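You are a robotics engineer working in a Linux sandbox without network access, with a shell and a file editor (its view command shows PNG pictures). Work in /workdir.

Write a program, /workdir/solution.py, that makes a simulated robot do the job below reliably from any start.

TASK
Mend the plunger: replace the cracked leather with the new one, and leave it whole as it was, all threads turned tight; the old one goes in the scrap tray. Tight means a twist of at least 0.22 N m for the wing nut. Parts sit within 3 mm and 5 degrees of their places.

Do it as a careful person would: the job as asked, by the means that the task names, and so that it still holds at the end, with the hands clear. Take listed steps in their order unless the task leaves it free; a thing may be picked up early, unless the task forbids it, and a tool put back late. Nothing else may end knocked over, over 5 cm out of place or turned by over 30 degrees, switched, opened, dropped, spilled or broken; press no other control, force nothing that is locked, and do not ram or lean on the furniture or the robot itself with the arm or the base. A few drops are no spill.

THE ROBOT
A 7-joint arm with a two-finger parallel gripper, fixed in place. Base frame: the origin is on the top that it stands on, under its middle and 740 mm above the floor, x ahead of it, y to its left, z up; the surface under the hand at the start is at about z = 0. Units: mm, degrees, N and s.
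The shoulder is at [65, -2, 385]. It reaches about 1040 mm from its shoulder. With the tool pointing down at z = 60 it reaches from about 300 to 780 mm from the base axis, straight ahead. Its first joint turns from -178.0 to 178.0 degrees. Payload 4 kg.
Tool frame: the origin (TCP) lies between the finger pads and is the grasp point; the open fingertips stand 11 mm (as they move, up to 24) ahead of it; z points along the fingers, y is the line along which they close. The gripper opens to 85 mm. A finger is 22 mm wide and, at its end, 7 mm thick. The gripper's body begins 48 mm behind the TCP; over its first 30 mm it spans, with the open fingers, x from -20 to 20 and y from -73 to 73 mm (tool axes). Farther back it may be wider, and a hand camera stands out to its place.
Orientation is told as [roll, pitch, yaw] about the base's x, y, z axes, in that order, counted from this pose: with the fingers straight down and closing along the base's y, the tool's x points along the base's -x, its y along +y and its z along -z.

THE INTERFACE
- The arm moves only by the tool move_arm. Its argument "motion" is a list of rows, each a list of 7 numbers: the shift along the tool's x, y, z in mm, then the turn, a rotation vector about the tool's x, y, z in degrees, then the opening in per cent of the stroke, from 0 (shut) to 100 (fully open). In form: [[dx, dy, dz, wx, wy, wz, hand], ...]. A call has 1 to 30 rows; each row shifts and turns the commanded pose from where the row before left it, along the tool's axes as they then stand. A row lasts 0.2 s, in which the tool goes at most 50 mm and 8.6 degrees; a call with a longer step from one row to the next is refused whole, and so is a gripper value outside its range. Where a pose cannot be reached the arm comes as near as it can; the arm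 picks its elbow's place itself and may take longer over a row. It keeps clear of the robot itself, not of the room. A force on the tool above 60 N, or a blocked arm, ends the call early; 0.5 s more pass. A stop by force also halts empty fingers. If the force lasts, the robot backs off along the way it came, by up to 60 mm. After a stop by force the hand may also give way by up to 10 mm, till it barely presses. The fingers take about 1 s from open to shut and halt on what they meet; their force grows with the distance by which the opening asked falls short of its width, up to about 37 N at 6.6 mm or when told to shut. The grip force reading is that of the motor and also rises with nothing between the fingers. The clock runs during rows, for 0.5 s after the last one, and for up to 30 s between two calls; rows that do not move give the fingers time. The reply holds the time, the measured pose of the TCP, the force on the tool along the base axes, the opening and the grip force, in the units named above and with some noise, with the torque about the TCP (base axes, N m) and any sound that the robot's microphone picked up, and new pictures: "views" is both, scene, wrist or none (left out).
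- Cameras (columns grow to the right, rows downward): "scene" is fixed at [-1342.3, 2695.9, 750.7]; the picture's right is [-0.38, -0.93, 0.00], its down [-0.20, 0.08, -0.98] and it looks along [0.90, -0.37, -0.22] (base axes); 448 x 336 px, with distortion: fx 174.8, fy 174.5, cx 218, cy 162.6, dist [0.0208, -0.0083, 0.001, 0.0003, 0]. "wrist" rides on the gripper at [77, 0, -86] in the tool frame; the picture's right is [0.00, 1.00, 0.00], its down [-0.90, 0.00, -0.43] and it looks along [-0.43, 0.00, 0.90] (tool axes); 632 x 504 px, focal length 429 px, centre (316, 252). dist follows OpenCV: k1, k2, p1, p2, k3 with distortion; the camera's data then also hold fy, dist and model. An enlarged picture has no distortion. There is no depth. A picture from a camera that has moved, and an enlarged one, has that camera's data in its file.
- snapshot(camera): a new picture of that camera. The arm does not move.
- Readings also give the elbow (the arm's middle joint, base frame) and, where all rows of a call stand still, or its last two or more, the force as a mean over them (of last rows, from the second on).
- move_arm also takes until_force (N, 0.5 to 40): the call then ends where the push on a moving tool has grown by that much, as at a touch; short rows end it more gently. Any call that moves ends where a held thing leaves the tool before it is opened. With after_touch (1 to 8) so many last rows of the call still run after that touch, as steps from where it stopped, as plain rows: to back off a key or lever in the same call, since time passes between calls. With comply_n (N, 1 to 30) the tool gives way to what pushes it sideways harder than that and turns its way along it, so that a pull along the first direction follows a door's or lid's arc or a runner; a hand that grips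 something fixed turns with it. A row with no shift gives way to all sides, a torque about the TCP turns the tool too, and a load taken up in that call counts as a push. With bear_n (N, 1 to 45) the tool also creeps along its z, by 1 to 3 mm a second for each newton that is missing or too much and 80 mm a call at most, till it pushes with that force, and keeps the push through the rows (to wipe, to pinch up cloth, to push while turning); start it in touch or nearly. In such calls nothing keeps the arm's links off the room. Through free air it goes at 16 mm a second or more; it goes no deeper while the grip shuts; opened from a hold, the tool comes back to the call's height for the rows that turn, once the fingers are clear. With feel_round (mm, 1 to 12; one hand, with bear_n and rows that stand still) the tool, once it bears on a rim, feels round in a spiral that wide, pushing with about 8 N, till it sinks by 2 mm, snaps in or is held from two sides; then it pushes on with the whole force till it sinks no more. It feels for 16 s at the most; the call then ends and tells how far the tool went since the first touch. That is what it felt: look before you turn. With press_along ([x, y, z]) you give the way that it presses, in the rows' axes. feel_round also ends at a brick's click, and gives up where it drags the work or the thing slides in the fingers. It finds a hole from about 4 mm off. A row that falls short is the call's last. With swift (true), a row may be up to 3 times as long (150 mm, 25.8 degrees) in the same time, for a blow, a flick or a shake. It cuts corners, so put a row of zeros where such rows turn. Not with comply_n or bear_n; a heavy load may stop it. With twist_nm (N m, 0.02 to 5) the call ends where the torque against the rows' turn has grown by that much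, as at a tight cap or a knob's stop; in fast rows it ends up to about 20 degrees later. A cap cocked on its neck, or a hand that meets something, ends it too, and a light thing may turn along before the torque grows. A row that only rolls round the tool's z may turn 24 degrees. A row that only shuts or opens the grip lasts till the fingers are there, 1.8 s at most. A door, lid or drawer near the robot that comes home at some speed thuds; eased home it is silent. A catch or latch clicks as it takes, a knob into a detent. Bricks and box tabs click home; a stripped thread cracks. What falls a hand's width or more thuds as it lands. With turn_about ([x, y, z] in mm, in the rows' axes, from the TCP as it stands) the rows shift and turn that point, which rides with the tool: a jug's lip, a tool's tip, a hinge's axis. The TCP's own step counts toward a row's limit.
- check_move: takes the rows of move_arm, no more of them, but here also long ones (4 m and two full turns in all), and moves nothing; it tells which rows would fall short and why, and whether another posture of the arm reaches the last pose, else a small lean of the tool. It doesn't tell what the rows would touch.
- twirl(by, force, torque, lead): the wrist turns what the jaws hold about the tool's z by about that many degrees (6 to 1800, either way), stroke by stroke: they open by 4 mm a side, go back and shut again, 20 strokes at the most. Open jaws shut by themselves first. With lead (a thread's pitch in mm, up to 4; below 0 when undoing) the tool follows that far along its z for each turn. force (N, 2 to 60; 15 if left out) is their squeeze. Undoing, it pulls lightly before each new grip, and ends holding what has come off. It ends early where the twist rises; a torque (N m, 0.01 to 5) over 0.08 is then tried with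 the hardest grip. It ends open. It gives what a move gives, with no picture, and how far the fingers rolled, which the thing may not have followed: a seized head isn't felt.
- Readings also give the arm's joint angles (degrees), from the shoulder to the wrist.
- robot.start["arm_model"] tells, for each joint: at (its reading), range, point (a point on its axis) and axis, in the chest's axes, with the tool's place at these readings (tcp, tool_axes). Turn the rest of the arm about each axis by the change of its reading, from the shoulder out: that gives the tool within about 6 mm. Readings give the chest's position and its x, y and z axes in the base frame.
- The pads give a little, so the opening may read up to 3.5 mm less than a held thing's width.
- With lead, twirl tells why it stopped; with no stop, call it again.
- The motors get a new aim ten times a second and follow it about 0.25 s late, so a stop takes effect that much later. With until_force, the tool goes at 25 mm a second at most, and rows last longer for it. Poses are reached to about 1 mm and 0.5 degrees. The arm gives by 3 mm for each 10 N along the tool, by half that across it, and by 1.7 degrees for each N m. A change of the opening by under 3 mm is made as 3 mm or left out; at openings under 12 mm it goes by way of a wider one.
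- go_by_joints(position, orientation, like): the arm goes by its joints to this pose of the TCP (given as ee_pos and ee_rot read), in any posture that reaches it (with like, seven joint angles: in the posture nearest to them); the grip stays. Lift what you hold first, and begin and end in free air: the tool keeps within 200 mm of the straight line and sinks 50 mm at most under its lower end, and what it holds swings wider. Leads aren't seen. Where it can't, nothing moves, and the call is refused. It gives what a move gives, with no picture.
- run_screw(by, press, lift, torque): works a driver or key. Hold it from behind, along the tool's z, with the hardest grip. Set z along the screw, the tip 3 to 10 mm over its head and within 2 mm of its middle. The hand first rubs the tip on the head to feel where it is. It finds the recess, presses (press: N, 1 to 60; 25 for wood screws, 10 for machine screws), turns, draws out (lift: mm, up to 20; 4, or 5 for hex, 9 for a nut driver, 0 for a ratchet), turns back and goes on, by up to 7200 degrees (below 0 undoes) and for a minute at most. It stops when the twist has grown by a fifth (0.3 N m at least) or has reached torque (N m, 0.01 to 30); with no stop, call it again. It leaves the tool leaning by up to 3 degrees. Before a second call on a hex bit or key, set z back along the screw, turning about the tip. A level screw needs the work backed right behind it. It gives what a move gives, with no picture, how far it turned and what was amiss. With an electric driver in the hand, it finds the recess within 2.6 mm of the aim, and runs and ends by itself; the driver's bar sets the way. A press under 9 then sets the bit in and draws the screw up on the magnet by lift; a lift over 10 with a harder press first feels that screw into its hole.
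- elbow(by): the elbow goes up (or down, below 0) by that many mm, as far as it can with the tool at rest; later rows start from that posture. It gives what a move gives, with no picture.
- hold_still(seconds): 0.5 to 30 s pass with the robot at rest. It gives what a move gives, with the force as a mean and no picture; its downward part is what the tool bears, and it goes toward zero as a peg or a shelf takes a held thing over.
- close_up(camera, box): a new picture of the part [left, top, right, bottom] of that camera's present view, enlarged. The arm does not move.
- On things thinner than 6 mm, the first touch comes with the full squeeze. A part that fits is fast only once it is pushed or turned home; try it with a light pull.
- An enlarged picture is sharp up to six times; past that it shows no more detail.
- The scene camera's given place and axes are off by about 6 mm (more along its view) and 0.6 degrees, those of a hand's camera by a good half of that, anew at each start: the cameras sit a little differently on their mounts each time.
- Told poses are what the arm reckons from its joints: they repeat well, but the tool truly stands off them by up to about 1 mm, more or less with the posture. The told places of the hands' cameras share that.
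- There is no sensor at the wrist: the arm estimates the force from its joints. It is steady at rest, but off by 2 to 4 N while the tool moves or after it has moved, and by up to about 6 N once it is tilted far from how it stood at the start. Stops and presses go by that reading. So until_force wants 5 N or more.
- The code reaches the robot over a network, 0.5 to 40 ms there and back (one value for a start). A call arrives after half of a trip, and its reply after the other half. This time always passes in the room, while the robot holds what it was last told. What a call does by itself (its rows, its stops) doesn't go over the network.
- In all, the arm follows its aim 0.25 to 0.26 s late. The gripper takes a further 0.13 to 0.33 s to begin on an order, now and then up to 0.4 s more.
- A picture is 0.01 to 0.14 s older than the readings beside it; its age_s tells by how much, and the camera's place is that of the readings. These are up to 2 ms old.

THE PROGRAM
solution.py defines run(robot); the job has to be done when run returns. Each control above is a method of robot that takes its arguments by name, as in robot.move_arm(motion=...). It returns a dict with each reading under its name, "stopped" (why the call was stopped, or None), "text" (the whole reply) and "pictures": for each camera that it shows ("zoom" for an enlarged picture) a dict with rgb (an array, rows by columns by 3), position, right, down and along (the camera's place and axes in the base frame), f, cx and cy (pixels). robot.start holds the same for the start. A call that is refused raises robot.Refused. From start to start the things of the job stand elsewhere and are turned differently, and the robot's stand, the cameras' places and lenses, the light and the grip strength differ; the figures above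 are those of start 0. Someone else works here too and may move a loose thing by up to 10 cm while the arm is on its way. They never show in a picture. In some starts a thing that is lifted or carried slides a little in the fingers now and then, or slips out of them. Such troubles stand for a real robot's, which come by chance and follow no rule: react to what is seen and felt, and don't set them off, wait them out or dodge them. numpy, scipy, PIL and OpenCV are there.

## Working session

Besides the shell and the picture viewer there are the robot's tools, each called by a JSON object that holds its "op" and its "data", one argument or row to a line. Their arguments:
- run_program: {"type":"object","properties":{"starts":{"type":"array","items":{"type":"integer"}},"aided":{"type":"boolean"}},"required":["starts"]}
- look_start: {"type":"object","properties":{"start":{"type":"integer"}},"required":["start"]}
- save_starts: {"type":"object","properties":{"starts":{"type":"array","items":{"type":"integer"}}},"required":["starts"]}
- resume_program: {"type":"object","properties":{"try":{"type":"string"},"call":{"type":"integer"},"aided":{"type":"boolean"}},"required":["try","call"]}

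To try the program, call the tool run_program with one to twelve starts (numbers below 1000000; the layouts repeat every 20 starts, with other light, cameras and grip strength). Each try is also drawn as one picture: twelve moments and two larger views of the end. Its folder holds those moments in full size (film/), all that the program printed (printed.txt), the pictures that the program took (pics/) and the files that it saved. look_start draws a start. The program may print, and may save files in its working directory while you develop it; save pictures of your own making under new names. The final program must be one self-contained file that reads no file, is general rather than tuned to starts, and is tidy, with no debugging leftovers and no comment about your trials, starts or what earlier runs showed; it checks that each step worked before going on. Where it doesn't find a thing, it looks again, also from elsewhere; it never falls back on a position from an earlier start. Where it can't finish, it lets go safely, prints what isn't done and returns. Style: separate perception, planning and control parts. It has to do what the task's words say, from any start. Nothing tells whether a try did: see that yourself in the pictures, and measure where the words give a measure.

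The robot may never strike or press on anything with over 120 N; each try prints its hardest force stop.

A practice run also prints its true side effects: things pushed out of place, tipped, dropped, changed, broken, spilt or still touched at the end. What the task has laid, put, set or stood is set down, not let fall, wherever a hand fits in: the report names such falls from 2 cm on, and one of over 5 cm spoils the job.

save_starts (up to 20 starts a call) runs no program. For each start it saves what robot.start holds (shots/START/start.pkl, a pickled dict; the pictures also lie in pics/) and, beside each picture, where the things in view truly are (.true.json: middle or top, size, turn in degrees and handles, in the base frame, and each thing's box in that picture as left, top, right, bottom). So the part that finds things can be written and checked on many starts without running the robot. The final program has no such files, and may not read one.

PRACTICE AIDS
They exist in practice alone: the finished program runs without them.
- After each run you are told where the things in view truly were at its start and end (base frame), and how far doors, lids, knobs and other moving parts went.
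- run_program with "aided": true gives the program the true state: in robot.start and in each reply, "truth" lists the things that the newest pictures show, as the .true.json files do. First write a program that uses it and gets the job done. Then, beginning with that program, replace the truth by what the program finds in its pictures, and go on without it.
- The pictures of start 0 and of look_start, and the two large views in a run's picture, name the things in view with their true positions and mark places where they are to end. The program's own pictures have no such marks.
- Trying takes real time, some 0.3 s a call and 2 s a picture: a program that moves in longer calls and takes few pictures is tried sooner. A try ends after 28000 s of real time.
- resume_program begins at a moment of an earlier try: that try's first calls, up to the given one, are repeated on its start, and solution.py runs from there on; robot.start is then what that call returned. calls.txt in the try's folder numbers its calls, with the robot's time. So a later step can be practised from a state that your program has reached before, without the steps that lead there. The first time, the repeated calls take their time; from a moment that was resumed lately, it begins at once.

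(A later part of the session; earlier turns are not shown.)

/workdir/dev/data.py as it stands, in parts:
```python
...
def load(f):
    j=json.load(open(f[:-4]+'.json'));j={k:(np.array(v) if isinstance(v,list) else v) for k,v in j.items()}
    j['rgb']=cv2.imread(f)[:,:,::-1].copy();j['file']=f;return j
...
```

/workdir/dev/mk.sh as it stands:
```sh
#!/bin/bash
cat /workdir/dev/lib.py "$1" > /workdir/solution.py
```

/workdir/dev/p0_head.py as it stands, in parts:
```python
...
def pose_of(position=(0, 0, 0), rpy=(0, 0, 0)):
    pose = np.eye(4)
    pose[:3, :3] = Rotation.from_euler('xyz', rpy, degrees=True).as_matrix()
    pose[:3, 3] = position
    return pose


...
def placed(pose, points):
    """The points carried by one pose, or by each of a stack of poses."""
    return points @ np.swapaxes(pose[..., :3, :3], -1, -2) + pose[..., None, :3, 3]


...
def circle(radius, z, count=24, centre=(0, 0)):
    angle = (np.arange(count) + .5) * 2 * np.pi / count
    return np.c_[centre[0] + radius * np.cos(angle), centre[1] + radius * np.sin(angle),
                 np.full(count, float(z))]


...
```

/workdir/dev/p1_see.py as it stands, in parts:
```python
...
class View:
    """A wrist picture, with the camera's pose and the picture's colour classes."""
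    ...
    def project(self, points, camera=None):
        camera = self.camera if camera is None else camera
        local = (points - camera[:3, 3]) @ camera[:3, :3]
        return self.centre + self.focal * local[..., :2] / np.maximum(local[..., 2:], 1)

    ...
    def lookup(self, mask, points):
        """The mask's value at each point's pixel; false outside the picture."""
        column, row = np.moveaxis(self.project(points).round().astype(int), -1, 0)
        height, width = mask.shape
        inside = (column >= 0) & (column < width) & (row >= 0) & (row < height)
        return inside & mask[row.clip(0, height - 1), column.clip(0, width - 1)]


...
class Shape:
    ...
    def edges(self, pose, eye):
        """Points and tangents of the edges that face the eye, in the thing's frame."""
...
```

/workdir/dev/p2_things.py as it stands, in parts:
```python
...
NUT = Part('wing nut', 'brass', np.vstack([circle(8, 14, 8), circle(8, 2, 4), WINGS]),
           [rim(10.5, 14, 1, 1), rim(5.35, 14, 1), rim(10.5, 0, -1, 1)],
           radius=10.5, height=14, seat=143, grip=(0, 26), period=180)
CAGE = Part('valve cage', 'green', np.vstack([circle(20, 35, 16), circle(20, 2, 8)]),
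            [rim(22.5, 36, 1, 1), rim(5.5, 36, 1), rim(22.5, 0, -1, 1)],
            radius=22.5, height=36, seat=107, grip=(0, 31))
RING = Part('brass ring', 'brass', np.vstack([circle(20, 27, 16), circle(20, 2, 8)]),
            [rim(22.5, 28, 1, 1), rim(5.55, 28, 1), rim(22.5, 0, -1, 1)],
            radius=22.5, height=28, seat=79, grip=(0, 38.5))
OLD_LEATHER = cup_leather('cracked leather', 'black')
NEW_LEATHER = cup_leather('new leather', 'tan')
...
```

```bash
cd /workdir; cat dev/p4_ctl.py dev/p5_job.py dev/p9_dev.py
```

```text
# ========================================================================= control

STROKE = 85.


class Dropped(Exception):
    """The part is no longer between the fingers."""


class Arm:
    """Moves the tool through poses. Every move starts from the measured pose."""

    def __init__(self, robot):
        self.robot, self.reading = robot, robot.start
        self.opening = self.gap

    @property
    def pose(self):
        roll, lean, yaw = self.reading['ee_rot']
        return tool_pose(self.reading['ee_pos'], yaw, lean, roll)

    @property
    def gap(self):
        return self.reading['finger_gap']

    @property
    def twist(self):
        """The torque on the tool about the vertical."""
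        return self.reading['moment'][2]

    def rows(self, poses, step=35., turn=8.):
        rows, here = [], self.pose
        for pose in poses:
            move = twist_of(inverse(here) @ pose)
            count = int(max(np.linalg.norm(move[:3]) / step, np.linalg.norm(move[3:]) / turn)) + 1
            for share in np.arange(1, count + 1) / count:
                rows.append(twist_of(inverse(twist_pose(move * (share - 1 / count)))
                                     @ twist_pose(move * share)))
            here = pose
        return rows

    def run(self, rows, **options):
        """Run the rows; returns whether something stopped them."""
        hand = float(np.clip(100 * self.opening / STROKE, 0, 100))
        motion = [[*map(float, row), hand] for row in rows]
        for first in range(0, len(motion), 30):
            self.reading = self.robot.move_arm(motion=motion[first:first + 30], **options)
            reason = self.reading['stopped']
            if reason and 'leaves' in reason or reason and 'left' in reason:
                raise Dropped(reason)
            if reason:
                return True
        return False

    def follow(self, poses, step=35., turn=8.):
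        if self.run(self.rows(poses, step, turn)):
            raise Trouble('the arm met something: ' + self.reading['stopped'])

    def can_follow(self, poses):
        rows = self.rows(poses[len(poses) % 2 == 0::2] if len(poses) > 28 else poses, 500, 90)
        try:
            reply = self.robot.check_move(motion=[[*map(float, row), 100.] for row in rows])
        except self.robot.Refused:
            return False
        return 'fall short' not in reply['text']

    def off(self, pose):
        """The tool's distance and angle from the pose."""
        move = twist_of(inverse(self.pose) @ pose)
        return np.linalg.norm(move[:3]), np.linalg.norm(move[3:])

    def settle(self, pose, within=.4):
        for _ in range(3):
            if max(self.off(pose)) < within:
                return
            self.follow([pose], step=15)

    def approach(self, pose, force=7.):
        """Go gently toward the pose; returns whether a touch ended the move."""
        return self.run(self.rows([pose], step=5), until_force=force)

    def grip(self, opening):
        self.opening = opening
        self.run([np.zeros(6)] * 2)

    def roll(self, angle, rise=0., rate=20., **options):
        """Turn the upright tool about its own axis, anticlockwise from above."""
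        count = int(abs(angle) / rate) + 1
        return self.run([np.array([0, 0, -rise, 0, 0, -angle]) / count] * count, **options)

    def press_down(self, rows, force, **options):
        down = [float(x) for x in -UP @ self.pose[:3, :3]]
        self.run(rows, bear_n=force, press_along=down, **options)

    def jump(self, pose, joints):
        """Go by the joints, in free air, to the pose in the posture nearest to these."""
        try:
            self.reading = self.robot.go_by_joints(
                position=pose[:3, 3].tolist(), orientation=tool_angles(pose).tolist(),
                like=joints.tolist())
        except self.robot.Refused:
            return False
        return True

    def raise_elbow(self):
        self.reading = self.robot.elbow(by=250)

    def picture(self):
        return self.robot.snapshot(camera='wrist')['pictures']['wrist']


# ========================================================================= the job

PITCH = 1.5
NUT_LOOSE = 152.
NUT_SWING_GAP = 59.
TIGHT = .9
SAFE_HEIGHT = 450.
SWINGS = range(-150, 151, 15)


class Job:
    def __init__(self, robot):
        self.arm = Arm(robot)
        self.kinematics = Kinematics(robot.start)
        self.planner = Planner(self.kinematics)
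        self.bench = self.mount = self.plunger = self.tray = None
        self.places = {}
        self.stack = [OLD_LEATHER, RING, CAGE, NUT]
        self.held = self.hold = None
        self.swing = 0.

    # ------------------------------------------------------------ getting about

    @property
    def load(self):
        return None if self.held is None else placed(self.hold, self.held.body)

    def look(self):
        view = View(self.arm.picture(), self.arm.pose, self.arm.gap, self.bench, self.mount)
        return view

    def travel(self, goal):
        """Go to the goal by a clear route; returns whether there was one."""
        for route in self.planner.routes(self.arm.pose, goal, self.arm.gap, self.load):
            if self.arm.can_follow(route):
                self.arm.follow(route)
                if self.arm.reading['elbow'][2] < 560:
                    self.arm.raise_elbow()
                self.arm.settle(goal, within=2)
                return max(self.arm.off(goal)) < 3
        return False

    def straighten(self, always=False):
        """Bring a flipped or wound-up wrist back to the plain posture, high over the bench."""
        joints = self.arm.reading['joint angles']
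        if always or abs(joints[4]) > 85:
            around = bearing(self.arm.pose[:3, 3])
            home = tool_pose(520 * heading(around) + SAFE_HEIGHT * UP, around + 180)
            self.arm.follow([raised(self.arm.pose, 0)] + glide(
                raised(self.arm.pose, max(330 - self.arm.pose[2, 3], 0)),
                tool_pose(home[:3, 3], tool_angles(self.arm.pose)[2]) if always else home))
            self.arm.jump(home, self.kinematics.solve(home))

    def reach(self, options, what, gap=None, ignore=()):
        """Go to the first pose of the best option that works; returns that option's poses."""
        gap = self.arm.gap if gap is None else gap
        ranking = self.planner.ranked(options, gap, self.load, ignore)[:4]
        for again in (False, True):
            if again and ranking:
                self.straighten(always=True)
            for poses in ranking:
                if self.travel(poses[0]) and (len(poses) == 1 or self.arm.can_follow(poses[1:])):
                    return poses
        raise Trouble(f'no clear way to {what}')

    def look_at(self, target, distance=300., avoid=None):
        dip = 25 if self.held is None else 8
        swing, lean = swing_of(self.arm.pose), tool_angles(self.arm.pose)[1]
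        options = [([viewing_pose(target, distance, yaw_at(target, s), tilt, dip)],
                    abs(s - swing) / 10 + abs(s) / 15 + abs(tilt - lean) / 5)
                   for s in SWINGS[::2] for tilt in (5, 22, 38)
                   if avoid is None or abs(s - avoid) > 45]
        self.reach(options, 'a viewpoint')
        return self.look()

    # ------------------------------------------------------------ finding things

    def sweep(self, arounds, lean):
        """Pictures from high up, along an arc round the robot."""
        shots = []
        for around in arounds:
            tool = tool_pose((0, 0, 0), around + 180, lean)
            camera = 590 * heading(around) + 640 * UP
            goal = shifted(tool, camera - placed(tool, CAMERA_IN_TOOL[None])[0])
            if shots or not self.arm.jump(goal, self.kinematics.solve(goal)):
                self.arm.follow(glide(self.arm.pose, goal))
            shots.append((self.arm.picture(), self.arm.pose, self.arm.gap))
        return shots

    def survey(self):
        """Find the plunger, the tray, the new leather and what is in the way."""
        self.arm.opening = STROKE
        self.arm.follow([raised(self.arm.pose, max(SAFE_HEIGHT + 30 - self.arm.pose[2, 3], 0))])
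        shots = []
        for arounds, lean in (((70, 45, 20, -5, -30), 26), ((-30, 0, 30, 60, 90), 45),
                              ((120, 95, 60, 30, 0, -30, -60, -90), 12)):
            shots += self.sweep(arounds, lean)
            self.bench = bench_colour([picture for picture, _, _ in shots])
            views = [View(*shot, self.bench) for shot in shots]
            found = [best_of(search([view], shape) for view in views)
                     for shape in (PLUNGER, TRAY, NEW_LEATHER.standing)]
            if all(score > .75 for _, score in found):
                break
        else:
            raise Trouble('the plunger, the tray or the new leather is not to be seen')
        self.plunger, self.tray, leather = (pose for pose, _ in found)
        leaflet = find_leaflet(views)
        if leaflet is not None:
            self.planner.note_leaflet(leaflet)
        self.planner.note_plunger(self.plunger)
        self.planner.note_tray(self.tray)
        self.remember(NEW_LEATHER, leather)
        self.planner.map_bench(views)

    def measure_plunger(self):
        """Look at the plunger from all round, to fix its axis and the camera's mount."""
        def over(z, swing, lean=0):
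            return tool_pose(axis + z * UP, yaw_at(axis, swing), lean)

        axis = self.plunger[:3, 3]
        options = [([over(300, swing, 20)] + [over(170, swing + s) for s in range(-110, 111, 55)],
                    abs(swing) / 3) for swing in range(-45, 46, 15)]
        self.swing = swing_of(self.reach(options, 'the plunger', ignore=('stack',))[0])
        views = [self.look()]
        for stations in (((215, 100), (250, 0), (215, -100), (205, 0)), ((240, 50), (240, -50))):
            for z, swing in stations:
                self.arm.follow(glide(self.arm.pose, over(z, self.swing + swing)))
                self.arm.run([np.zeros(6)] * 2)
                views.append(self.look())
            result = calibrate(views, self.plunger)
            if result is not None:
                self.mount, self.plunger = result
                self.planner.note_plunger(self.plunger)
                return
        raise Trouble('the plunger cannot be measured')

    def remember(self, part, pose):
        self.places[part] = pose
        self.planner.note(part.name, None if pose is None else placed(pose, part.body))

    def find(self, part, near):
        """Look for a part on the bench, first round where it was, then farther afield."""
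        self.remember(part, None)
        for view in self.views_round(near):
            pose, score = search([view], part.standing)
            if score > .7:
                pose, fit = settle_part(view, part, pose, 4)
                if fit > .45:
                    self.remember(part, pose)
                    return
        raise Trouble(f'the {part.name} is not to be found')

    def views_round(self, spot):
        spot = spot * (1, 1, 0)
        targets = [(spot, 330), (spot, 520)]
        targets += [(spot + 250 * heading(angle), 520) for angle in range(0, 360, 60)]
        for target, distance in targets:
            try:
                yield self.look_at(target, distance)
            except Trouble:
                continue

    def find_tray(self):
        for view in self.views_round(self.tray[:3, 3]):
            pose, score = search([view], TRAY)
            if score > .85:
                self.tray = pose
                self.planner.note_tray(pose)
                return view
        raise Trouble('the scrap tray is not to be found')

    # ------------------------------------------------------------ holding parts

    def close_on(self, part, pose):
        """Grip the part that is at this pose between the open fingers."""
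        self.arm.grip(part.squeeze)
        self.held, self.hold = part, inverse(self.arm.pose) @ pose
        self.hold[1, 3] = 0
        self.check_gap()

    def check_gap(self):
        width = 2 * self.held.radius
        if not width - (8 if self.held.soft else 3) < self.arm.gap < width + 3:
            raise Dropped('the fingers are not on it')

    def check_hold(self):
        """See how the part sits in the fingers; returns its pose."""
        self.check_gap()
        hold, fit = part_in_hand(self.look(), self.held, self.hold, self.arm.gap)
        if fit > .4:
            self.hold = hold
        return self.arm.pose @ self.hold

    def let_go(self, clear_height):
        """Open the fingers and go straight up."""
        part, self.held = self.held, None
        self.arm.grip(2 * part.span + 11)
        self.arm.follow([raised(self.arm.pose, clear_height - self.arm.pose[2, 3])], step=15)

    def grasp_options(self, part, pose, hover, yaw):
        if part is NUT:
            yaws = [bearing(pose[:3, 0]) + half for half in (0, 180)]
        else:
            yaws = [yaw_at(pose[:3, 3], swing) for swing in SWINGS] + [yaw] * (yaw is not None)
        options = []
        for grasp_yaw, lean in itertools.product(yaws, part.leans):
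            grasp = grasp_pose(part, pose, grasp_yaw, lean)
            cost = abs(swing_of(grasp)) / 8 + lean - part.leans[0] - 10 * (grasp_yaw == yaw)
            options.append(([raised(grasp, hover - grasp[2, 3]), grasp], cost))
        return options

    def take_off_stud(self, part):
        self.straighten()
        gap = 2 * part.radius + 18
        self.arm.opening = gap
        pose = raised(self.plunger, part.seat)
        options = self.grasp_options(part, pose, 205, None)
        _, grasp = self.reach(options, f'the {part.name}', gap, ignore=('stack',))
        self.arm.settle(raised(grasp, 205 - grasp[2, 3]), within=1)
        self.lower_empty(grasp)
        self.close_on(part, pose)
        self.lift_off_stud()

    def lift_off_stud(self):
        height = STUD_TIP + 22 - (self.arm.pose @ self.hold)[2, 3]
        self.stack.remove(self.held)
        self.arm.follow([raised(self.arm.pose, height)], step=8)
        self.check_hold()

    def lower_empty(self, grasp):
        for _ in range(3):
            if not self.arm.approach(grasp) or self.arm.off(grasp)[0] < 2:
                return self.arm.settle(grasp, within=.6)
        raise Trouble('the open fingers met something on the way down')

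    def pick_up(self, part):
        """Take a part from the bench, looking again at each step on the way."""
        self.straighten()
        gap = 2 * part.span + (11 if part is NUT else 22)
        for _ in range(5):
            self.arm.opening = gap
            pose = self.places[part]
            options = self.grasp_options(part, pose, 95, self.yaws.get(part))
            hover, grasp = self.reach(options, f'the {part.name}', gap, ignore=(part.name,))
            seen, fit = settle_part(self.look(), part, pose, 14)
            if fit < .45:
                self.find(part, pose[:3, 3])
                continue
            self.remember(part, seen)
            turn = wrapped(bearing(seen[:3, 0]) - bearing(pose[:3, 0]), 180) * (part is NUT)
            if np.linalg.norm(seen[:2, 3] - pose[:2, 3]) > 8 or abs(turn) > 20:
                continue
            _, lean, yaw = tool_angles(grasp)
            grasp = grasp_pose(part, raised(seen, -seen[2, 3]), yaw + turn, lean)
            self.arm.follow([raised(grasp, 45)], step=15)
            self.lower_empty(grasp)
            last, fit = settle_part(self.look(), part, seen, 4)
            if fit > .4 and np.linalg.norm(last[:2, 3] - seen[:2, 3]) < 2.5:
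                self.close_on(part, last)
                self.remember(part, None)
                self.arm.follow([raised(self.arm.pose, 55)], step=12)
                self.check_hold()
                return
            self.arm.follow([hover], step=15)
        raise Trouble(f'the {part.name} cannot be picked up')

    def placing_options(self, position, hover, yaw=None):
        yaws = [yaw_at(position, swing) for swing in SWINGS] + [yaw] * (yaw is not None)
        options = []
        for place_yaw in yaws:
            pose = placing_pose(self.hold, position, place_yaw)
            cost = abs(swing_of(pose)) / 8 - 10 * (place_yaw == yaw)
            options.append(([raised(pose, hover - position[2]), pose], cost))
        return options

    def lower_onto(self, position):
        """Lower the held part till it touches; returns its pose."""
        yaw = tool_angles(self.arm.pose)[2]
        self.check_hold()
        self.arm.follow([placing_pose(self.hold, position + 28 * UP, yaw)], step=15)
        for _ in range(3):
            self.arm.approach(placing_pose(self.hold, position - 4 * UP, yaw))
            pose = self.check_hold()
            if pose[2, 3] < position[2] + 2.5:
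                break
        return pose

    def park(self):
        """Stand the held part on a free spot of the bench."""
        part, yaw = self.held, tool_angles(self.arm.pose)[2]
        for _ in range(4):
            spots = self.planner.parking_spots(self.plunger[:3, 3])
            options = [(poses, cost + rank) for rank, spot in enumerate(spots[:200:20])
                       for poses, cost in self.placing_options(spot, 70, yaw)[::-3]]
            _, down = self.reach(options, 'a free spot', 2 * part.span + 11)
            pose = self.lower_onto((down @ self.hold)[:3, 3])
            if pose[2, 3] < 2.5:
                self.yaws[part] = tool_angles(self.arm.pose)[2]
                self.let_go(95)
                self.remember(part, raised(pose, -pose[2, 3]))
                return
            self.arm.follow([raised(self.arm.pose, 60)], step=15)
            self.planner.note(f'something at {pose[:2, 3]}', placed(pose, part.body))
        raise Trouble(f'no spot takes the {part.name}')

    def scrap(self):
        """Set the held leather down in the tray."""
        part = self.held
        self.find_tray()
        middle = self.tray[:3, 3] + TRAY_FLOOR * UP
        self.reach(self.placing_options(middle, 60), 'the tray', 2 * part.span + 11)
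        pose = self.lower_onto(middle)
        if pose[2, 3] > TRAY_FLOOR + 3:
            raise Trouble('the leather does not reach the floor of the tray')
        self.let_go(110)
        self.remember(part, pose)

    # ------------------------------------------------------------ on the stud

    def slide_on(self, rest):
        """Slide the held part down the stud to the height rest."""
        part, axis = self.held, self.plunger[:3, 3]
        if part is NUT:
            start = placing_pose(self.hold, axis + rest * UP, yaw_at(axis, self.swing + 90))
            options = [([raised(start, STUD_TIP + 20 - rest), start], 0)]
        else:
            options = self.placing_options(axis + rest * UP, STUD_TIP + 20, self.yaws.get(part))
        hover, _ = self.reach(options, 'the stud', ignore=('stack', 'stand'))
        yaw = tool_angles(hover)[2]
        for _ in range(3):
            self.check_hold()
            self.arm.settle(placing_pose(self.hold, axis + (STUD_TIP + 5) * UP, yaw), within=.3)
            if self.work_down(rest):
                self.stack.append(part)
                return
            pose = self.arm.pose @ self.hold
            self.arm.follow([raised(self.arm.pose, STUD_TIP + 12 - pose[2, 3])], step=8)
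        raise Trouble(f'the {part.name} does not go onto the stud')

    def work_down(self, rest):
        """Lower the part, feeling round and twisting where it catches; returns if it is home."""
        for attempt in range(6):
            self.arm.approach(raised(self.arm.pose, rest - 3 - (self.arm.pose @ self.hold)[2, 3]))
            pose = self.check_hold()
            if pose[2, 3] < rest + 1.5:
                return True
            if pose[2, 3] > STUD_TIP - 3 or attempt % 2:
                self.arm.press_down([np.zeros(6)] * 5, 6, feel_round=4 if pose[2, 3] > 150 else 2)
            else:
                centre = pose_of(pose[:3, 3])
                turns = [centre @ pose_of(rpy=(0, 0, angle)) @ inverse(centre) @ self.arm.pose
                         for angle in (10, -10, 0)]
                self.arm.press_down(self.arm.rows(turns, turn=4), 8)
        return False

    def see_nut(self, height):
        for attempt in range(3):
            heights = height + np.arange(-2, 2.1, 2) * (1 + attempt)
            pose, fit = part_on_stud(self.look(), NUT, self.plunger, heights)
            if fit > .4:
                return pose
            self.arm.roll(-20 * np.sign(swing_of(self.arm.pose)))
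        raise Trouble('the wing nut is not to be seen on the stud')

    def grip_nut(self, nut, way):
        """Take the nut across its hub, as far back as the wrist's stroke allows.

        way is 1 to undo and -1 to screw down. Returns how far the wrist can then turn."""
        axis = self.plunger[:3, 3]
        end = yaw_at(axis, self.swing + 90 * way)
        stroke = (way * (end - bearing(nut[:3, 0])) - 30) % 180 + 30
        grasp = tool_pose(axis + (nut[2, 3] + NUT.grip[1]) * UP, end - way * stroke)
        turn = swing_of(grasp) - swing_of(self.arm.pose)
        if abs(turn) > 8:
            self.arm.roll(turn)
        if self.arm.pose[2, 3] > grasp[2, 3] + 4:
            self.arm.settle(raised(grasp, self.arm.pose[2, 3] - grasp[2, 3]), within=1)
            self.lower_empty(grasp)
        self.arm.settle(grasp, within=.6)
        self.close_on(NUT, nut)
        return stroke

    def swing_back(self, way):
        self.held = None
        self.arm.grip(NUT_SWING_GAP)
        self.arm.roll(self.swing - 90 * way - swing_of(self.arm.pose), rate=23)

    def unscrew_nut(self):
        """Undo the nut in half turns till a light pull lifts it."""
        self.arm.grip(NUT_SWING_GAP)
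        nut = self.see_nut(NUT.seat)
        for _ in range(30):
            stroke = self.grip_nut(nut, 1)
            rise = PITCH * stroke / 360
            self.arm.roll(stroke, rise, rate=15 if nut[2, 3] < NUT.seat + 1 else 20)
            height = nut[2, 3] + rise
            if height > NUT_LOOSE - PITCH / 2:
                before = self.arm.pose
                if not self.arm.approach(raised(before, 5)) and self.check_hold()[2, 3] > height + 3:
                    return self.lift_off_stud()
                self.arm.follow([before])
            self.swing_back(1)
            nut = self.see_nut(height)
        raise Trouble('the wing nut does not come off')

    def screw_down_nut(self):
        """Screw down the nut that the hand holds on the stud's end, and tighten it."""
        height, stroke = NUT_LOOSE, 180
        for _ in range(30):
            drop = PITCH * stroke / 360
            seating = height - drop < NUT.seat + .7
            met = self.arm.roll(-stroke, -drop, rate=8 if seating else 18, twist_nm=.45)
            if met and seating and self.tighten():
                return
            self.swing_back(-1)
            nut = self.see_nut(height - drop / 2)
            height = nut[2, 3]
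            stroke = self.grip_nut(nut, -1)
        raise Trouble('the wing nut does not screw down')

    def tighten(self):
        """Turn on in small steps; returns whether the nut came to hold the full twist."""
        while swing_of(self.arm.pose) > self.swing - 125:
            if self.arm.twist > TIGHT:
                return True
            self.arm.roll(-5, rate=3)
        return False

    # ------------------------------------------------------------ the steps

    def steps(self):
        self.yaws = {}
        yield 'find the things', self.survey
        yield 'measure the plunger', self.measure_plunger
        yield 'unscrew the wing nut', lambda: (self.unscrew_nut(), self.park())
        for part in (CAGE, RING):
            yield f'take off the {part.name}', lambda: (self.take_off_stud(part), self.park())
        yield 'scrap the cracked leather', lambda: (self.take_off_stud(OLD_LEATHER), self.scrap())
        for part in (NEW_LEATHER, RING, CAGE):
            yield f'put on the {part.name}', lambda: (
                self.pick_up(part), self.slide_on(part.seat), self.let_go(205))
        yield 'screw on the wing nut', lambda: (
            self.pick_up(NUT), self.slide_on(NUT_LOOSE), self.screw_down_nut(), self.let_go(260))


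def run(robot):
    job = Job(robot)
    for name, step in job.steps():
        step()


# ---- dev logging
import time as _time, traceback as _tb, pickle as _pk
np.set_printoptions(precision=2, suppress=True, linewidth=220)
_LOG = open('log.txt', 'w', buffering=1)
_S = dict(depth=0, job=None, truth={}, shots=[])
def _log(*a):
    j = _S['job']
    print('%6.1f' % (j.arm.reading['t'] if j else 0), '  ' * _S['depth'] + ' '.join(map(str, a)), file=_LOG)
def _fmt(x):
    if isinstance(x, np.ndarray) and x.shape == (4, 4):
        return 'P(%s tilt %.1f yaw %.0f)' % (x[:3, 3], tilt_of(x), bearing(x[:3, 0]))
    if isinstance(x, (float, np.floating)): return '%.2f' % x
    if isinstance(x, Part): return x.name
    if isinstance(x, tuple) and len(x) < 4: return '(' + ', '.join(map(_fmt, x)) + ')'
    if isinstance(x, (list, View, Shape)): return '.'
    return str(x)[:60]
def _truth(part):
    t = _S['truth'].get(part.name)
    return '' if t is None else 'TRUE %s z0 %s yaw %s tilt %s' % (t['centre'][:2], t['foot_top_z'][0], t['yaw'], t['tilt'])
def _state():
    r = _S['job'].arm.reading
    return '%s %s F%s Mz %s gap %s/%.0f J%s' % (r['ee_pos'], r['ee_rot'], r['ft_force'], r['moment'][2], r['finger_gap'], r['gripper_force'], [round(x) for x in r['joint angles']])
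def _wrap_method(cls, name, state=False):
    f = getattr(cls, name, None)
    if f is None: return
    def g(self, *a, **k):
        if not state: _log('>', name, *map(_fmt, a))
        _S['depth'] += 1
        try: r = f(self, *a, **k)
        except Exception as e:
            _log('!!', name, repr(e)); raise
        finally: _S['depth'] -= 1
        if state: _log(name, *map(_fmt, a), k or '', '->', _fmt(r), _state())
        return r
    setattr(cls, name, g)
def _wrap_function(name):
    f = globals().get(name)
    if f is None: return
    def g(*a, **k):
        t = _time.process_time(); r = f(*a, **k); extra = ''
        if name == 'part_in_hand':
            extra = 'slide %s world %s' % (twist_of(r[0] @ inverse(a[2]))[[4]].round(1).tolist() + (r[0][:3, 3] - a[2][:3, 3]).round(1).tolist(), _fmt(a[0].tool @ r[0]))
        if name == 'calibrate' and r: extra = twist_of(r[0])
        part = [x for x in a if isinstance(x, Part)]
        _log('=', name, '#%d' % len(_S['shots']), *map(_fmt, part), _fmt(r), extra, *map(_truth, part), '%.1fs' % (_time.process_time() - t))
        return r
    globals()[name] = g
for _n in [n for n, v in vars(Job).items() if callable(v) and n not in ('__init__', 'steps', 'look', 'check_gap', 'check_hold', 'views_round', 'grasp_options', 'placing_options', 'remember', 'travel', 'close_on', 'swing_back', 'see_nut', 'grip_nut')]: _wrap_method(Job, _n)
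for _n in ('travel',): _wrap_method(Job, _n, True)
for _n in ('approach', 'press_down', 'roll', 'jump', 'grip', 'raise_elbow'): _wrap_method(Arm, _n, True)
for _n in ('calibrate', 'settle_part', 'part_on_stud', 'part_in_hand', 'find_leaflet', 'find_part'): _wrap_function(_n)
_init = Job.__init__
def _i(self, robot):
    _init(self, robot); _S['job'] = self
Job.__init__ = _i
def _picture(self):
    r = self.robot.snapshot(camera='wrist'); t = r.get('truth') or []
    _S['truth'] = {x['name']: x for x in t}; j = _S['job']
    _S['shots'].append(dict(t=self.reading['t'], tool=self.pose, gap=self.gap, truth=_S['truth'], held=j.held and j.held.name, hold=j.hold, position=r['pictures']['wrist']['position']))
    return r['pictures']['wrist']
Arm.picture = _picture
_arun = Arm.run
def _r(self, rows, **o):
    try: return _arun(self, rows, **o)
    finally:
        ex = [x for x in self.reading['text'].split('\n') if x.split(':')[0] not in ('t','ee_pos','ee_rot','ft_force','moment','finger_gap','gripper_force','elbow','chest position','chest axes','pictures','truth','joint angles','mean force') and not x.startswith('joints allow')]
        if ex: _log('~', ' | '.join(ex)[:230])
Arm.run = _r
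_run = run
def run(robot):
    try: _run(robot); print('END', _S['job'].arm.reading['t'])
    except Exception as e:
        _log(_tb.format_exc()); print('EXC', repr(e)[:200])
    j = _S['job']
    _pk.dump(dict(shots=_S['shots'], bench=j.bench, mount=j.mount, plunger=j.plunger), open('shots.pkl', 'wb'))
```

```bash
cd /workdir; ls runs/016_start9 runs/016_start9/pics | head -40; cat dev/t7.py dev/t5.py dev/data.py dev/mont.py dev/last.sh; grep -n "part_in_hand" runs/016_start9/log.txt | cut -c1-260
```

```text
runs/016_start9:
calls.txt
film
film.png
log.txt
pics
printed.txt
shots.pkl
solution.py

runs/016_start9/pics:
000_scene.json
000_scene.png
000_wrist.json
000_wrist.png
005_wrist.json
005_wrist.png
007_wrist.json
007_wrist.png
009_wrist.json
009_wrist.png
012_wrist.json
012_wrist.png
014_wrist.json
014_wrist.png
019_wrist.json
019_wrist.png
022_wrist.json
022_wrist.png
026_wrist.json
026_wrist.png
030_wrist.json
030_wrist.png
033_wrist.json
033_wrist.png
036_wrist.json
036_wrist.png
052_wrist.json
052_wrist.png
060_wrist.json
import sys;sys.path.insert(0,'dev')
from t5 import *
np.set_printoptions(precision=2,suppress=True,linewidth=200)
B=np.array([0.068,-0.182,4.849]);M=twist_pose(np.array([-0.64,-3.33,0.16,-0.14,-0.01,-0.29]))
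def V(f,gap=85):
    p=load(f'runs/{f[:3]}_start9/pics/{f[4:]}.png');return View(p,tool_of(p),gap,B,M)
def draw(v,sh,pose,size=200,out=760):
    pts,_=sh.edges(pose,v.camera[:3,3]);X=placed(pose,pts);uv=v.project(X);c=(uv.min(0)+uv.max(0))/2;size=int(max(np.ptp(uv,axis=0))*1.25)+10;k=out/size
    im=cv2.warpAffine(np.ascontiguousarray(v._rgb[:,:,::-1]),np.array([[k,0,out/2-k*c[0]],[0,k,out/2-k*c[1]]]),(out,out),flags=cv2.INTER_CUBIC)
    im=(255*(im/255.)**.7).astype(np.uint8)
    for q,s in zip((uv-c)*k+out/2,v.lookup(v.free,X)): cv2.circle(im,tuple((q*16).round().astype(int)),24,(0,0,255) if s else (255,0,0),-1,cv2.LINE_AA,4)
    return im
def tile(ims,cols,out='dev/m.png'):
    ims=list(ims)
    while len(ims)%cols: ims.append(np.zeros_like(ims[0]))
    cv2.imwrite(out,np.vstack([np.hstack(ims[i:i+cols]) for i in range(0,len(ims),cols)]))
if __name__=='__main__':
    W=pose_of((450.34,279.17,0),(0,0,180))
    def wing():
        prof=np.array([(10.5,0,15),(15.5,0,23.5),(24,0,23.5),(24,0,14),(10.5,0,2)])
        out=[]
        for sx in(1,-1):
          for sy in (1,-1):
            p=polygon(prof,1.5)*(sx,1,1)+(0,2.5*sy,0);t=np.roll(p,-1,0)-p
            out.append(np.stack([p,t,np.tile((0,sy,0),(len(p),1)),np.tile((0,-sy,0),(len(p),1))],1))
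        return out
    NUT=Shape([],[rim(10.5,15,1,1),rim(5.3,15,1),rim(10.5,0,-1,1)]+wing(),[(10.5,0,15)])
    ST=Shape([],[rim(10.5,158,1,1),rim(5.3,158,1),rim(10.5,143,-1,1),rim(22.5,143,1,1),rim(22.5,107,-1,1),rim(29,94,1,1),rim(26,94,1),rim(29,79,-1,1),rim(26.5,75,-1,1)],[(22.5,94,143)])
    ims=[]
    for f in ('003_011_zoom','003_014_zoom','003_018_zoom'):
        v=V(f);ims.append(draw(v,NUT,raised(W,143)))
    for f in ('003_011_zoom','003_014_zoom','003_018_zoom'):
        v=V(f);ims.append(draw(v,ST,W))
    tile(ims,3)
import sys;sys.path.insert(0,'dev')
from data import *
exec(open('dev/p0_head.py').read()+open('dev/p1_see.py').read()+open('dev/p2_things.py').read())
def tool_of(p):
    C=np.eye(4);C[:3,:3]=Rotation.from_matrix(np.array([p['right'],p['down'],p['along']]).T).as_matrix();C[:3,3]=p['position']
    M=np.eye(4);s,c=.4324,.9016;M[:3,:3]=Rotation.from_matrix(np.array([[0,1,0],[-c,0,-s],[-s,0,c]]).T).as_matrix();M[:3,3]=[77,0,-86]
    return C@inverse(M)
PAL=dict(bench=(200,200,120),paper=(255,255,255),steel=(100,140,255),green=(0,160,0),red=(255,0,0),brass=(255,220,0),tan=(255,120,0),brown=(130,60,30),black=(60,0,90))
def paint(v):
    o=np.full(v.image.shape,110,np.uint8)
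    for k,c in PAL.items(): o[v.mask(k)]=c
    o[~v.free]=(v.image[~v.free]*.6+[0,60,60]).clip(0,255)
    return o[:,:,::-1]
if __name__=='__main__':
    ims=[]
    for s in range(20):
        P,T=survey(s);b=bench_colour(P[:3]);print(s,b.round(3),end='; ')
        p=P[int(sys.argv[1])];v=View(p,tool_of(p),85,b)
        i=cv2.resize(paint(v),(474,378),interpolation=cv2.INTER_AREA); cv2.putText(i,str(s),(4,16),0,.6,(0,0,255),2); ims.append(i)
    cv2.imwrite('dev/m.png',np.vstack([np.hstack(ims[i:i+5]) for i in range(0,20,5)]))
import glob,json,cv2,numpy as np
def load(f):
    j=json.load(open(f[:-4]+'.json'));j={k:(np.array(v) if isinstance(v,list) else v) for k,v in j.items()}
    j['rgb']=cv2.imread(f)[:,:,::-1].copy();j['file']=f;return j
def survey(s):
    d=glob.glob(f'/workdir/runs/01[23]_start{s}')[0]
    return [load(f) for f in sorted(glob.glob(d+'/pics/*wrist.png'))[1:]],json.load(open(d+'/truth.json'))
import sys,cv2,numpy as np
out=sys.argv[1];cols=int(sys.argv[2]);fs=sys.argv[3:]
ims=[]
for f in fs:
    i=cv2.imread(f); i=cv2.resize(i,(632,504)) if i.shape[:2]!=(504,632) else i
    cv2.putText(i,'/'.join(f.split('/')[-3:]),(4,14),0,.45,(0,255,255),1);ims.append(i)
while len(ims)%cols: ims.append(np.zeros_like(ims[0]))
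cv2.imwrite(out,np.vstack([np.hstack(ims[i:i+cols]) for i in range(0,len(ims),cols)]))
#!/bin/bash
cd /workdir; date; d=$(ls -d runs/*|tail -1); echo $d; cat $d/printed.txt; tail -1 $d/calls.txt; ls $d/pics/ | grep png | tr '\n' ' '
83: 191.6   = part_in_hand #24 wing nut (P([-1.4   0.27 26.19] tilt 179.5 yaw -0), 0.84) slide [0.3, -1.1, 0.3, -0.0] world P([452.03 278.59 157.7 ] tilt 0.8 yaw 122) TRUE [452.0, 279.0] z0 157.0 yaw -58.0 tilt 1 0.0s
85: 192.7     = part_in_hand #25 wing nut (P([-1.29  0.19 25.65] tilt 179.1 yaw -0), 0.87) slide [0.4, 0.1, -0.1, -0.5] world P([451.69 278.87 179.94] tilt 1.3 yaw 122) TRUE [451.0, 279.0] z0 179.0 yaw -58.0 tilt 1 0.0s
90: 195.2     = part_in_hand #26 wing nut (P([-1.37  0.26 25.98] tilt 179.6 yaw -0), 0.87) slide [-0.6, -0.1, 0.1, 0.3] world P([389.87 409.34  69.86] tilt 0.9 yaw 122) TRUE [390.0, 410.0] z0 69.0 yaw -58.0 tilt 1 0.0s
93: 198.5     = part_in_hand #27 wing nut (P([-0.59  0.24 25.07] tilt 179.1 yaw -0), 0.82) slide [0.6, 0.8, -0.0, -0.9] world P([389.85 409.95   1.53] tilt 0.9 yaw 122) TRUE [390.0, 410.0] z0 0.0 yaw -58.0 tilt 0 0.0s
104: 213.9     = part_in_hand #28 valve cage (P([ 0.09  0.55 31.18] tilt 179.7 yaw 32), 0.79) slide [0.2, -0.0, 0.6, -0.7] world P([450.48 278.56 179.32] tilt 0.2 yaw 0) TRUE [450.0, 279.0] z0 179.0 yaw 180.0 tilt 0 0.0s
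109: 216.6     = part_in_hand #29 valve cage (P([-0.18  0.35 30.83] tilt 179.7 yaw 32), 0.85) slide [-0.1, -0.3, -0.2, -0.4] world P([610.79 280.92  70.37] tilt 0.2 yaw 0) TRUE [611.0, 281.0] z0 69.0 yaw 180.0 tilt 0 0.0s
112: 220.0     = part_in_hand #30 valve cage (P([ 0.4   0.84 30.67] tilt 179.6 yaw 32), 0.84) slide [0.2, 0.6, 0.5, -0.2] world P([611.12 280.1    1.23] tilt 0.2 yaw 0) TRUE [610.0, 280.0] z0 0.0 yaw -180.0 tilt 0 0.0s
123: 236.2     = part_in_hand #31 brass ring (P([ 0.12  0.81 37.45] tilt 179.8 yaw 32), 0.86) slide [0.3, -0.3, 0.8, -0.9] world P([451.02 278.92 180.35] tilt 0.4 yaw 0) TRUE [451.0, 279.0] z0 179.0 yaw -180.0 tilt 0 0.0s
128: 240.0     = part_in_hand #32 brass ring (P([ 0.33  0.49 37.7 ] tilt 179.7 yaw 32), 0.88) slide [0.2, 0.2, -0.3, 0.2] world P([280.21 410.73  70.11] tilt 0.3 yaw 0) TRUE [280.0, 411.0] z0 69.0 yaw -180.0 tilt 0 0.0s
131: 243.4     = part_in_hand #33 brass ring (P([ 0.78  0.75 37.28] tilt 179.4 yaw 32), 0.94) slide [0.3, 0.5, 0.3, -0.4] world P([280.62 411.12   1.12] tilt 0.3 yaw 0) TRUE [280.0, 411.0] z0 0.0 yaw -180.0 tilt 0 0.0s
142: 262.3     = part_in_hand #34 cracked leather (P([-11.75   0.7   20.01] tilt 143.2 yaw 80), 0.71) slide [1.6, 1.4, 0.7, -0.8] world P([451.86 279.57 179.53] tilt 1.6 yaw 0) TRUE [451.0, 279.0] z0 178.0 yaw 179.0 tilt 0 0.0s
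153: 271.1     = part_in_hand #36 cracked leather (P([-12.01   0.    19.96] tilt 143.0 yaw 80), 0.82) slide [-0.1, -0.3, -0.7, -0.0] world P([206.57 281.47  61.02] tilt 0.3 yaw 52) TRUE [206.0, 282.0] z0 59.0 yaw -129.0 tilt 2 0.0s
156: 274.1     = part_in_hand #37 cracked leather (P([-11.53  -0.13  19.77] tilt 144.4 yaw 80), 0.82) slide [1.4, 0.5, -0.1, -0.2] world P([206.11 282.36   5.59] tilt 1.7 yaw 52) TRUE [206.0, 282.0] z0 4.0 yaw -129.0 tilt 0 0.0s
169: 293.2   = part_in_hand #40 new leather (P([-10.97   0.43  19.91] tilt 144.6 yaw 30), 0.87) slide [2.2, 0.8, 0.4, 0.3] world P([514.89 432.41  56.63] tilt 2.2 yaw -0) TRUE [514.0, 432.0] z0 55.0 yaw -55.0 tilt 0 0.0s
173: 296.1   = part_in_hand #41 new leather (P([-10.12   0.71  19.99] tilt 146.1 yaw 30), 0.79) slide [1.5, 0.9, 0.3, 0.1] world P([450.67 279.3  176.86] tilt 1.8 yaw -23) TRUE [450.0, 280.0] z0 174.0 yaw -78.0 tilt 2 0.0s
177: 299.9     = part_in_hand #42 new leather (P([-9.64  0.66 20.02] tilt 147.1 yaw 29), 0.72) slide [1.0, 0.5, -0.1, 0.0] world P([450.96 279.56 141.68] tilt 0.7 yaw -24) TRUE [450.0, 280.0] z0 137.0 yaw -78.0 tilt 4 0.0s
181: 304.0     = part_in_hand #43 new leather (P([-10.8    0.78  19.44] tilt 142.6 yaw 31), 0.72) slide [-4.5, -1.2, 0.1, -0.6] world P([449.97 279.53 140.85] tilt 3.3 yaw -24) TRUE [450.0, 280.0] z0 137.0 yaw -78.0 tilt 3 0.3s
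186: 315.0     = part_in_hand #44 new leather (P([-10.02   0.67  19.19] tilt 146.9 yaw 30), 0.68) slide [4.3, 0.8, -0.1, -0.2] world P([450.78 279.59  77.3 ] tilt 1.3 yaw -24) TRUE [450.0, 280.0] z0 75.0 yaw -78.0 tilt 0 0.3s
190: 319.3     = part_in_hand #45 new leather (P([-9.11  0.72 18.17] tilt 147.9 yaw 29), 0.67) slide [1.0, 0.9, 0.1, -1.0] world P([451.83 279.72  77.66] tilt 2.5 yaw -24) TRUE [450.0, 280.0] z0 75.0 yaw -78.0 tilt 0 0.3s
195: 337.6     = part_in_hand #46 new leather (P([-9.06  0.54 17.02] tilt 147.9 yaw 29), 0.68) slide [0.0, 0.1, -0.2, -1.1] world P([451.03 280.17  77.64] tilt 2.3 yaw -24) TRUE [450.0, 280.0] z0 75.0 yaw -78.0 tilt 0 0.4s
199: 342.1     = part_in_hand #47 new leather (P([-9.23  0.67 16.86] tilt 147.9 yaw 29), 0.67) slide [0.0, -0.2, 0.1, -0.2] world P([451.49 278.83  77.37] tilt 2.5 yaw -24) TRUE [450.0, 279.0] z0 75.0 yaw -78.0 tilt 0 0.4s
202: 362.5   = part_in_hand #48 new leather (P([-9.57  0.75 16.8 ] tilt 147.2 yaw 29), 0.78) slide [-0.7, -0.3, 0.1, -0.1] world P([451.31 277.11 166.62] tilt 1.3 yaw -24) TRUE [451.0, 278.0] z0 164.0 yaw -78.0 tilt 0 0.0s
206: 369.0     = part_in_hand #49 new leather (P([-9.02  0.48 16.64] tilt 148.5 yaw 29), 0.66) slide [1.3, 0.6, -0.3, -0.2] world P([451.67 279.65  78.32] tilt 1.1 yaw -24) TRUE [451.0, 280.0] z0 75.0 yaw -77.0 tilt 2 0.4s
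210: 373.3     = part_in_hand #50 new leather (P([-8.81  0.55 17.09] tilt 148.0 yaw 29), 0.62) slide [-0.5, 0.2, 0.1, 0.4] world P([451.66 278.68  77.77] tilt 1.2 yaw -24) TRUE [450.0, 279.0] z0 75.0 yaw -78.0 tilt 1 0.4s
215: 391.9     = part_in_hand #51 new leather (P([-8.97  0.62 16.89] tilt 148.1 yaw 29), 0.63) slide [0.0, -0.2, 0.1, -0.2] world P([450.62 279.28  77.47] tilt 1.8 yaw -23) TRUE [449.0, 279.0] z0 75.0 yaw -77.0 tilt 0 0.4s
219: 396.0     = part_in_hand #52 new leather (P([-8.99  0.7  16.91] tilt 148.6 yaw 29), 0.63) slide [0.5, -0.0, 0.1, 0.0] world P([450.95 278.94  77.34] tilt 2.4 yaw -23) TRUE [450.0, 279.0] z0 75.0 yaw -77.0 tilt 0 0.4s
224: 414.5     = part_in_hand #53 new leather (P([-9.02  0.45 17.19] tilt 148.4 yaw 29), 0.64) slide [-0.2, -0.0, -0.2, 0.3] world P([451.75 278.97  77.37] tilt 1.5 yaw -22) TRUE [451.0, 279.0] z0 75.0 yaw -76.0 tilt 0 0.4s
228: 418.9     = part_in_hand #54 new leather (P([-9.08  0.4  16.88] tilt 148.1 yaw 29), 0.60) slide [-0.3, -0.1, -0.0, -0.3] world P([451.59 279.    77.51] tilt 1.4 yaw -23) TRUE [451.0, 279.0] z0 75.0 yaw -77.0 tilt 0 0.4s
231: 439.1   = part_in_hand #55 new leather (P([-8.84  0.47 16.81] tilt 148.6 yaw 29), 0.80) slide [0.5, 0.2, 0.1, -0.1] world P([452.6  281.13 166.6 ] tilt 2.0 yaw -23) TRUE [451.0, 282.0] z0 164.0 yaw -77.0 tilt 0 0.0s
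235: 445.8     = part_in_hand #56 new leather (P([-9.17  0.48 16.97] tilt 149.2 yaw 29), 0.59) slide [0.6, -0.3, 0.0, 0.2] world P([451.19 279.54  77.64] tilt 0.9 yaw -23) TRUE [450.0, 280.0] z0 75.0 yaw -77.0 tilt 1 0.4s
239: 450.2     = part_in_hand #57 new leather (P([-8.91  0.32 16.73] tilt 150.1 yaw 28), 0.63) slide [0.9, 0.3, -0.2, -0.2] world P([451.29 279.73  77.49] tilt 2.0 yaw -24) TRUE [450.0, 280.0] z0 75.0 yaw -78.0 tilt 0 0.4s
244: 468.7     = part_in_hand #58 new leather (P([-9.31  0.33 16.74] tilt 149.9 yaw 29), 0.67) slide [-0.2, -0.4, 0.0, 0.0] world P([451.71 279.32  77.36] tilt 1.7 yaw -24) TRUE [451.0, 280.0] z0 75.0 yaw -78.0 tilt 0 0.4s
248: 472.9     = part_in_hand #59 new leather (P([-8.73  0.69 16.5 ] tilt 150.3 yaw 28), 0.63) slide [0.4, 0.6, 0.4, -0.2] world P([451.43 278.77  77.46] tilt 1.6 yaw -24) TRUE [450.0, 279.0] z0 75.0 yaw -77.0 tilt 0 0.4s
253: 491.6     = part_in_hand #60 new leather (P([-8.56  0.79 16.32] tilt 150.5 yaw 28), 0.60) slide [0.2, 0.2, 0.1, -0.2] world P([451.18 278.67  77.52] tilt 2.1 yaw -24) TRUE [450.0, 279.0] z0 75.0 yaw -78.0 tilt 0 0.4s
257: 495.9     = part_in_hand #61 new leather (P([-8.56  0.94 16.14] tilt 150.0 yaw 29), 0.63) slide [-0.5, -0.0, 0.2, -0.2] world P([451.72 278.62  77.57] tilt 2.0 yaw -24) TRUE [451.0, 279.0] z0 75.0 yaw -78.0 tilt 0 0.4s
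```

```bash
cd /workdir; cat > dev/r.py <<'EOF'
import sys,glob,pickle,json;sys.path.insert(0,'/workdir/dev')
from data import *
exec(''.join(open(f).read() for f in sorted(glob.glob('/workdir/dev/p[0-5]_*.py'))))
np.set_printoptions(precision=2,suppress=True,linewidth=200)
PARTS={p.name:p for p in (NUT,CAGE,RING,OLD_LEATHER,NEW_LEATHER)}
class Run:
    def __init__(s,d):
        s.d=d=glob.glob('/workdir/runs/'+d)[0];s.__dict__.update(pickle.load(open(d+'/shots.pkl','rb')))
        s.files=[f for f in sorted(glob.glob(d+'/pics/*wrist.png')+glob.glob(d+'/pics/*zoom.png')) if not f.endswith('000_wrist.png')]
    def shot(s,n): return s.shots[n-1]
    def view(s,n):
        h=s.shots[n-1];p=load(s.files[n-1]);assert np.allclose(p['position'],h['position'],atol=.2),(p['position'],h['position'])
        return View(p,h['tool'],h['gap'],s.bench,s.mount)
def draw(v,sh,pose,out=600,size=None,label=''):
    pts,_=sh.edges(pose,v.camera[:3,3]);X=placed(pose,pts);uv=v.project(X);c=(uv.min(0)+uv.max(0))/2;size=size or int(max(np.ptp(uv,axis=0))*1.25)+10;k=out/size
    im=cv2.warpAffine(np.ascontiguousarray(v._rgb[:,:,::-1]),np.array([[k,0,out/2-k*c[0]],[0,k,out/2-k*c[1]]]),(out,out),flags=cv2.INTER_CUBIC)
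    im=(255*(im/255.)**.7).astype(np.uint8)
    for q,s in zip((uv-c)*k+out/2,v.lookup(v.free,X)): cv2.circle(im,tuple((q*16).round().astype(int)),20,(0,0,255) if s else (255,0,0),-1,cv2.LINE_AA,4)
    cv2.putText(im,str(label),(4,16),0,.55,(0,255,255),1)
    return im
def tile(ims,cols,out='/workdir/dev/m.png'):
    ims=list(ims)
    while len(ims)%cols: ims.append(np.zeros_like(ims[0]))
    cv2.imwrite(out,np.vstack([np.hstack(ims[i:i+cols]) for i in range(0,len(ims),cols)]))
EOF
cat > dev/u1.py <<'EOF'
from r import *
R=Run('016_start9')
print(len(R.files),len(R.shots)); print(R.shot(39)['truth']['new leather'])
ims=[]
for n in (39,40,41,44,48,34):
    h=R.shot(n);v=R.view(n);t=h['truth']['new leather' if n>36 else 'cracked leather']
    pose=pose_of((*t['centre'][:2],t['foot_top_z'][0]))
    ims.append(draw(v,NEW_LEATHER.shape,pose,label=f"{n} gap {h['gap']} tilt {t['tilt']}"))
tile(ims,3)
EOF
cd dev; python3 u1.py
```

```text
61 61
{'name': 'new leather', 'centre': [513.0, 434.0, 10.0], 'size': [58.0, 58.0, 19.0], 'yaw': -55.0, 'tilt': 0, 'foot_top_z': [0.0, 19.0]}
```

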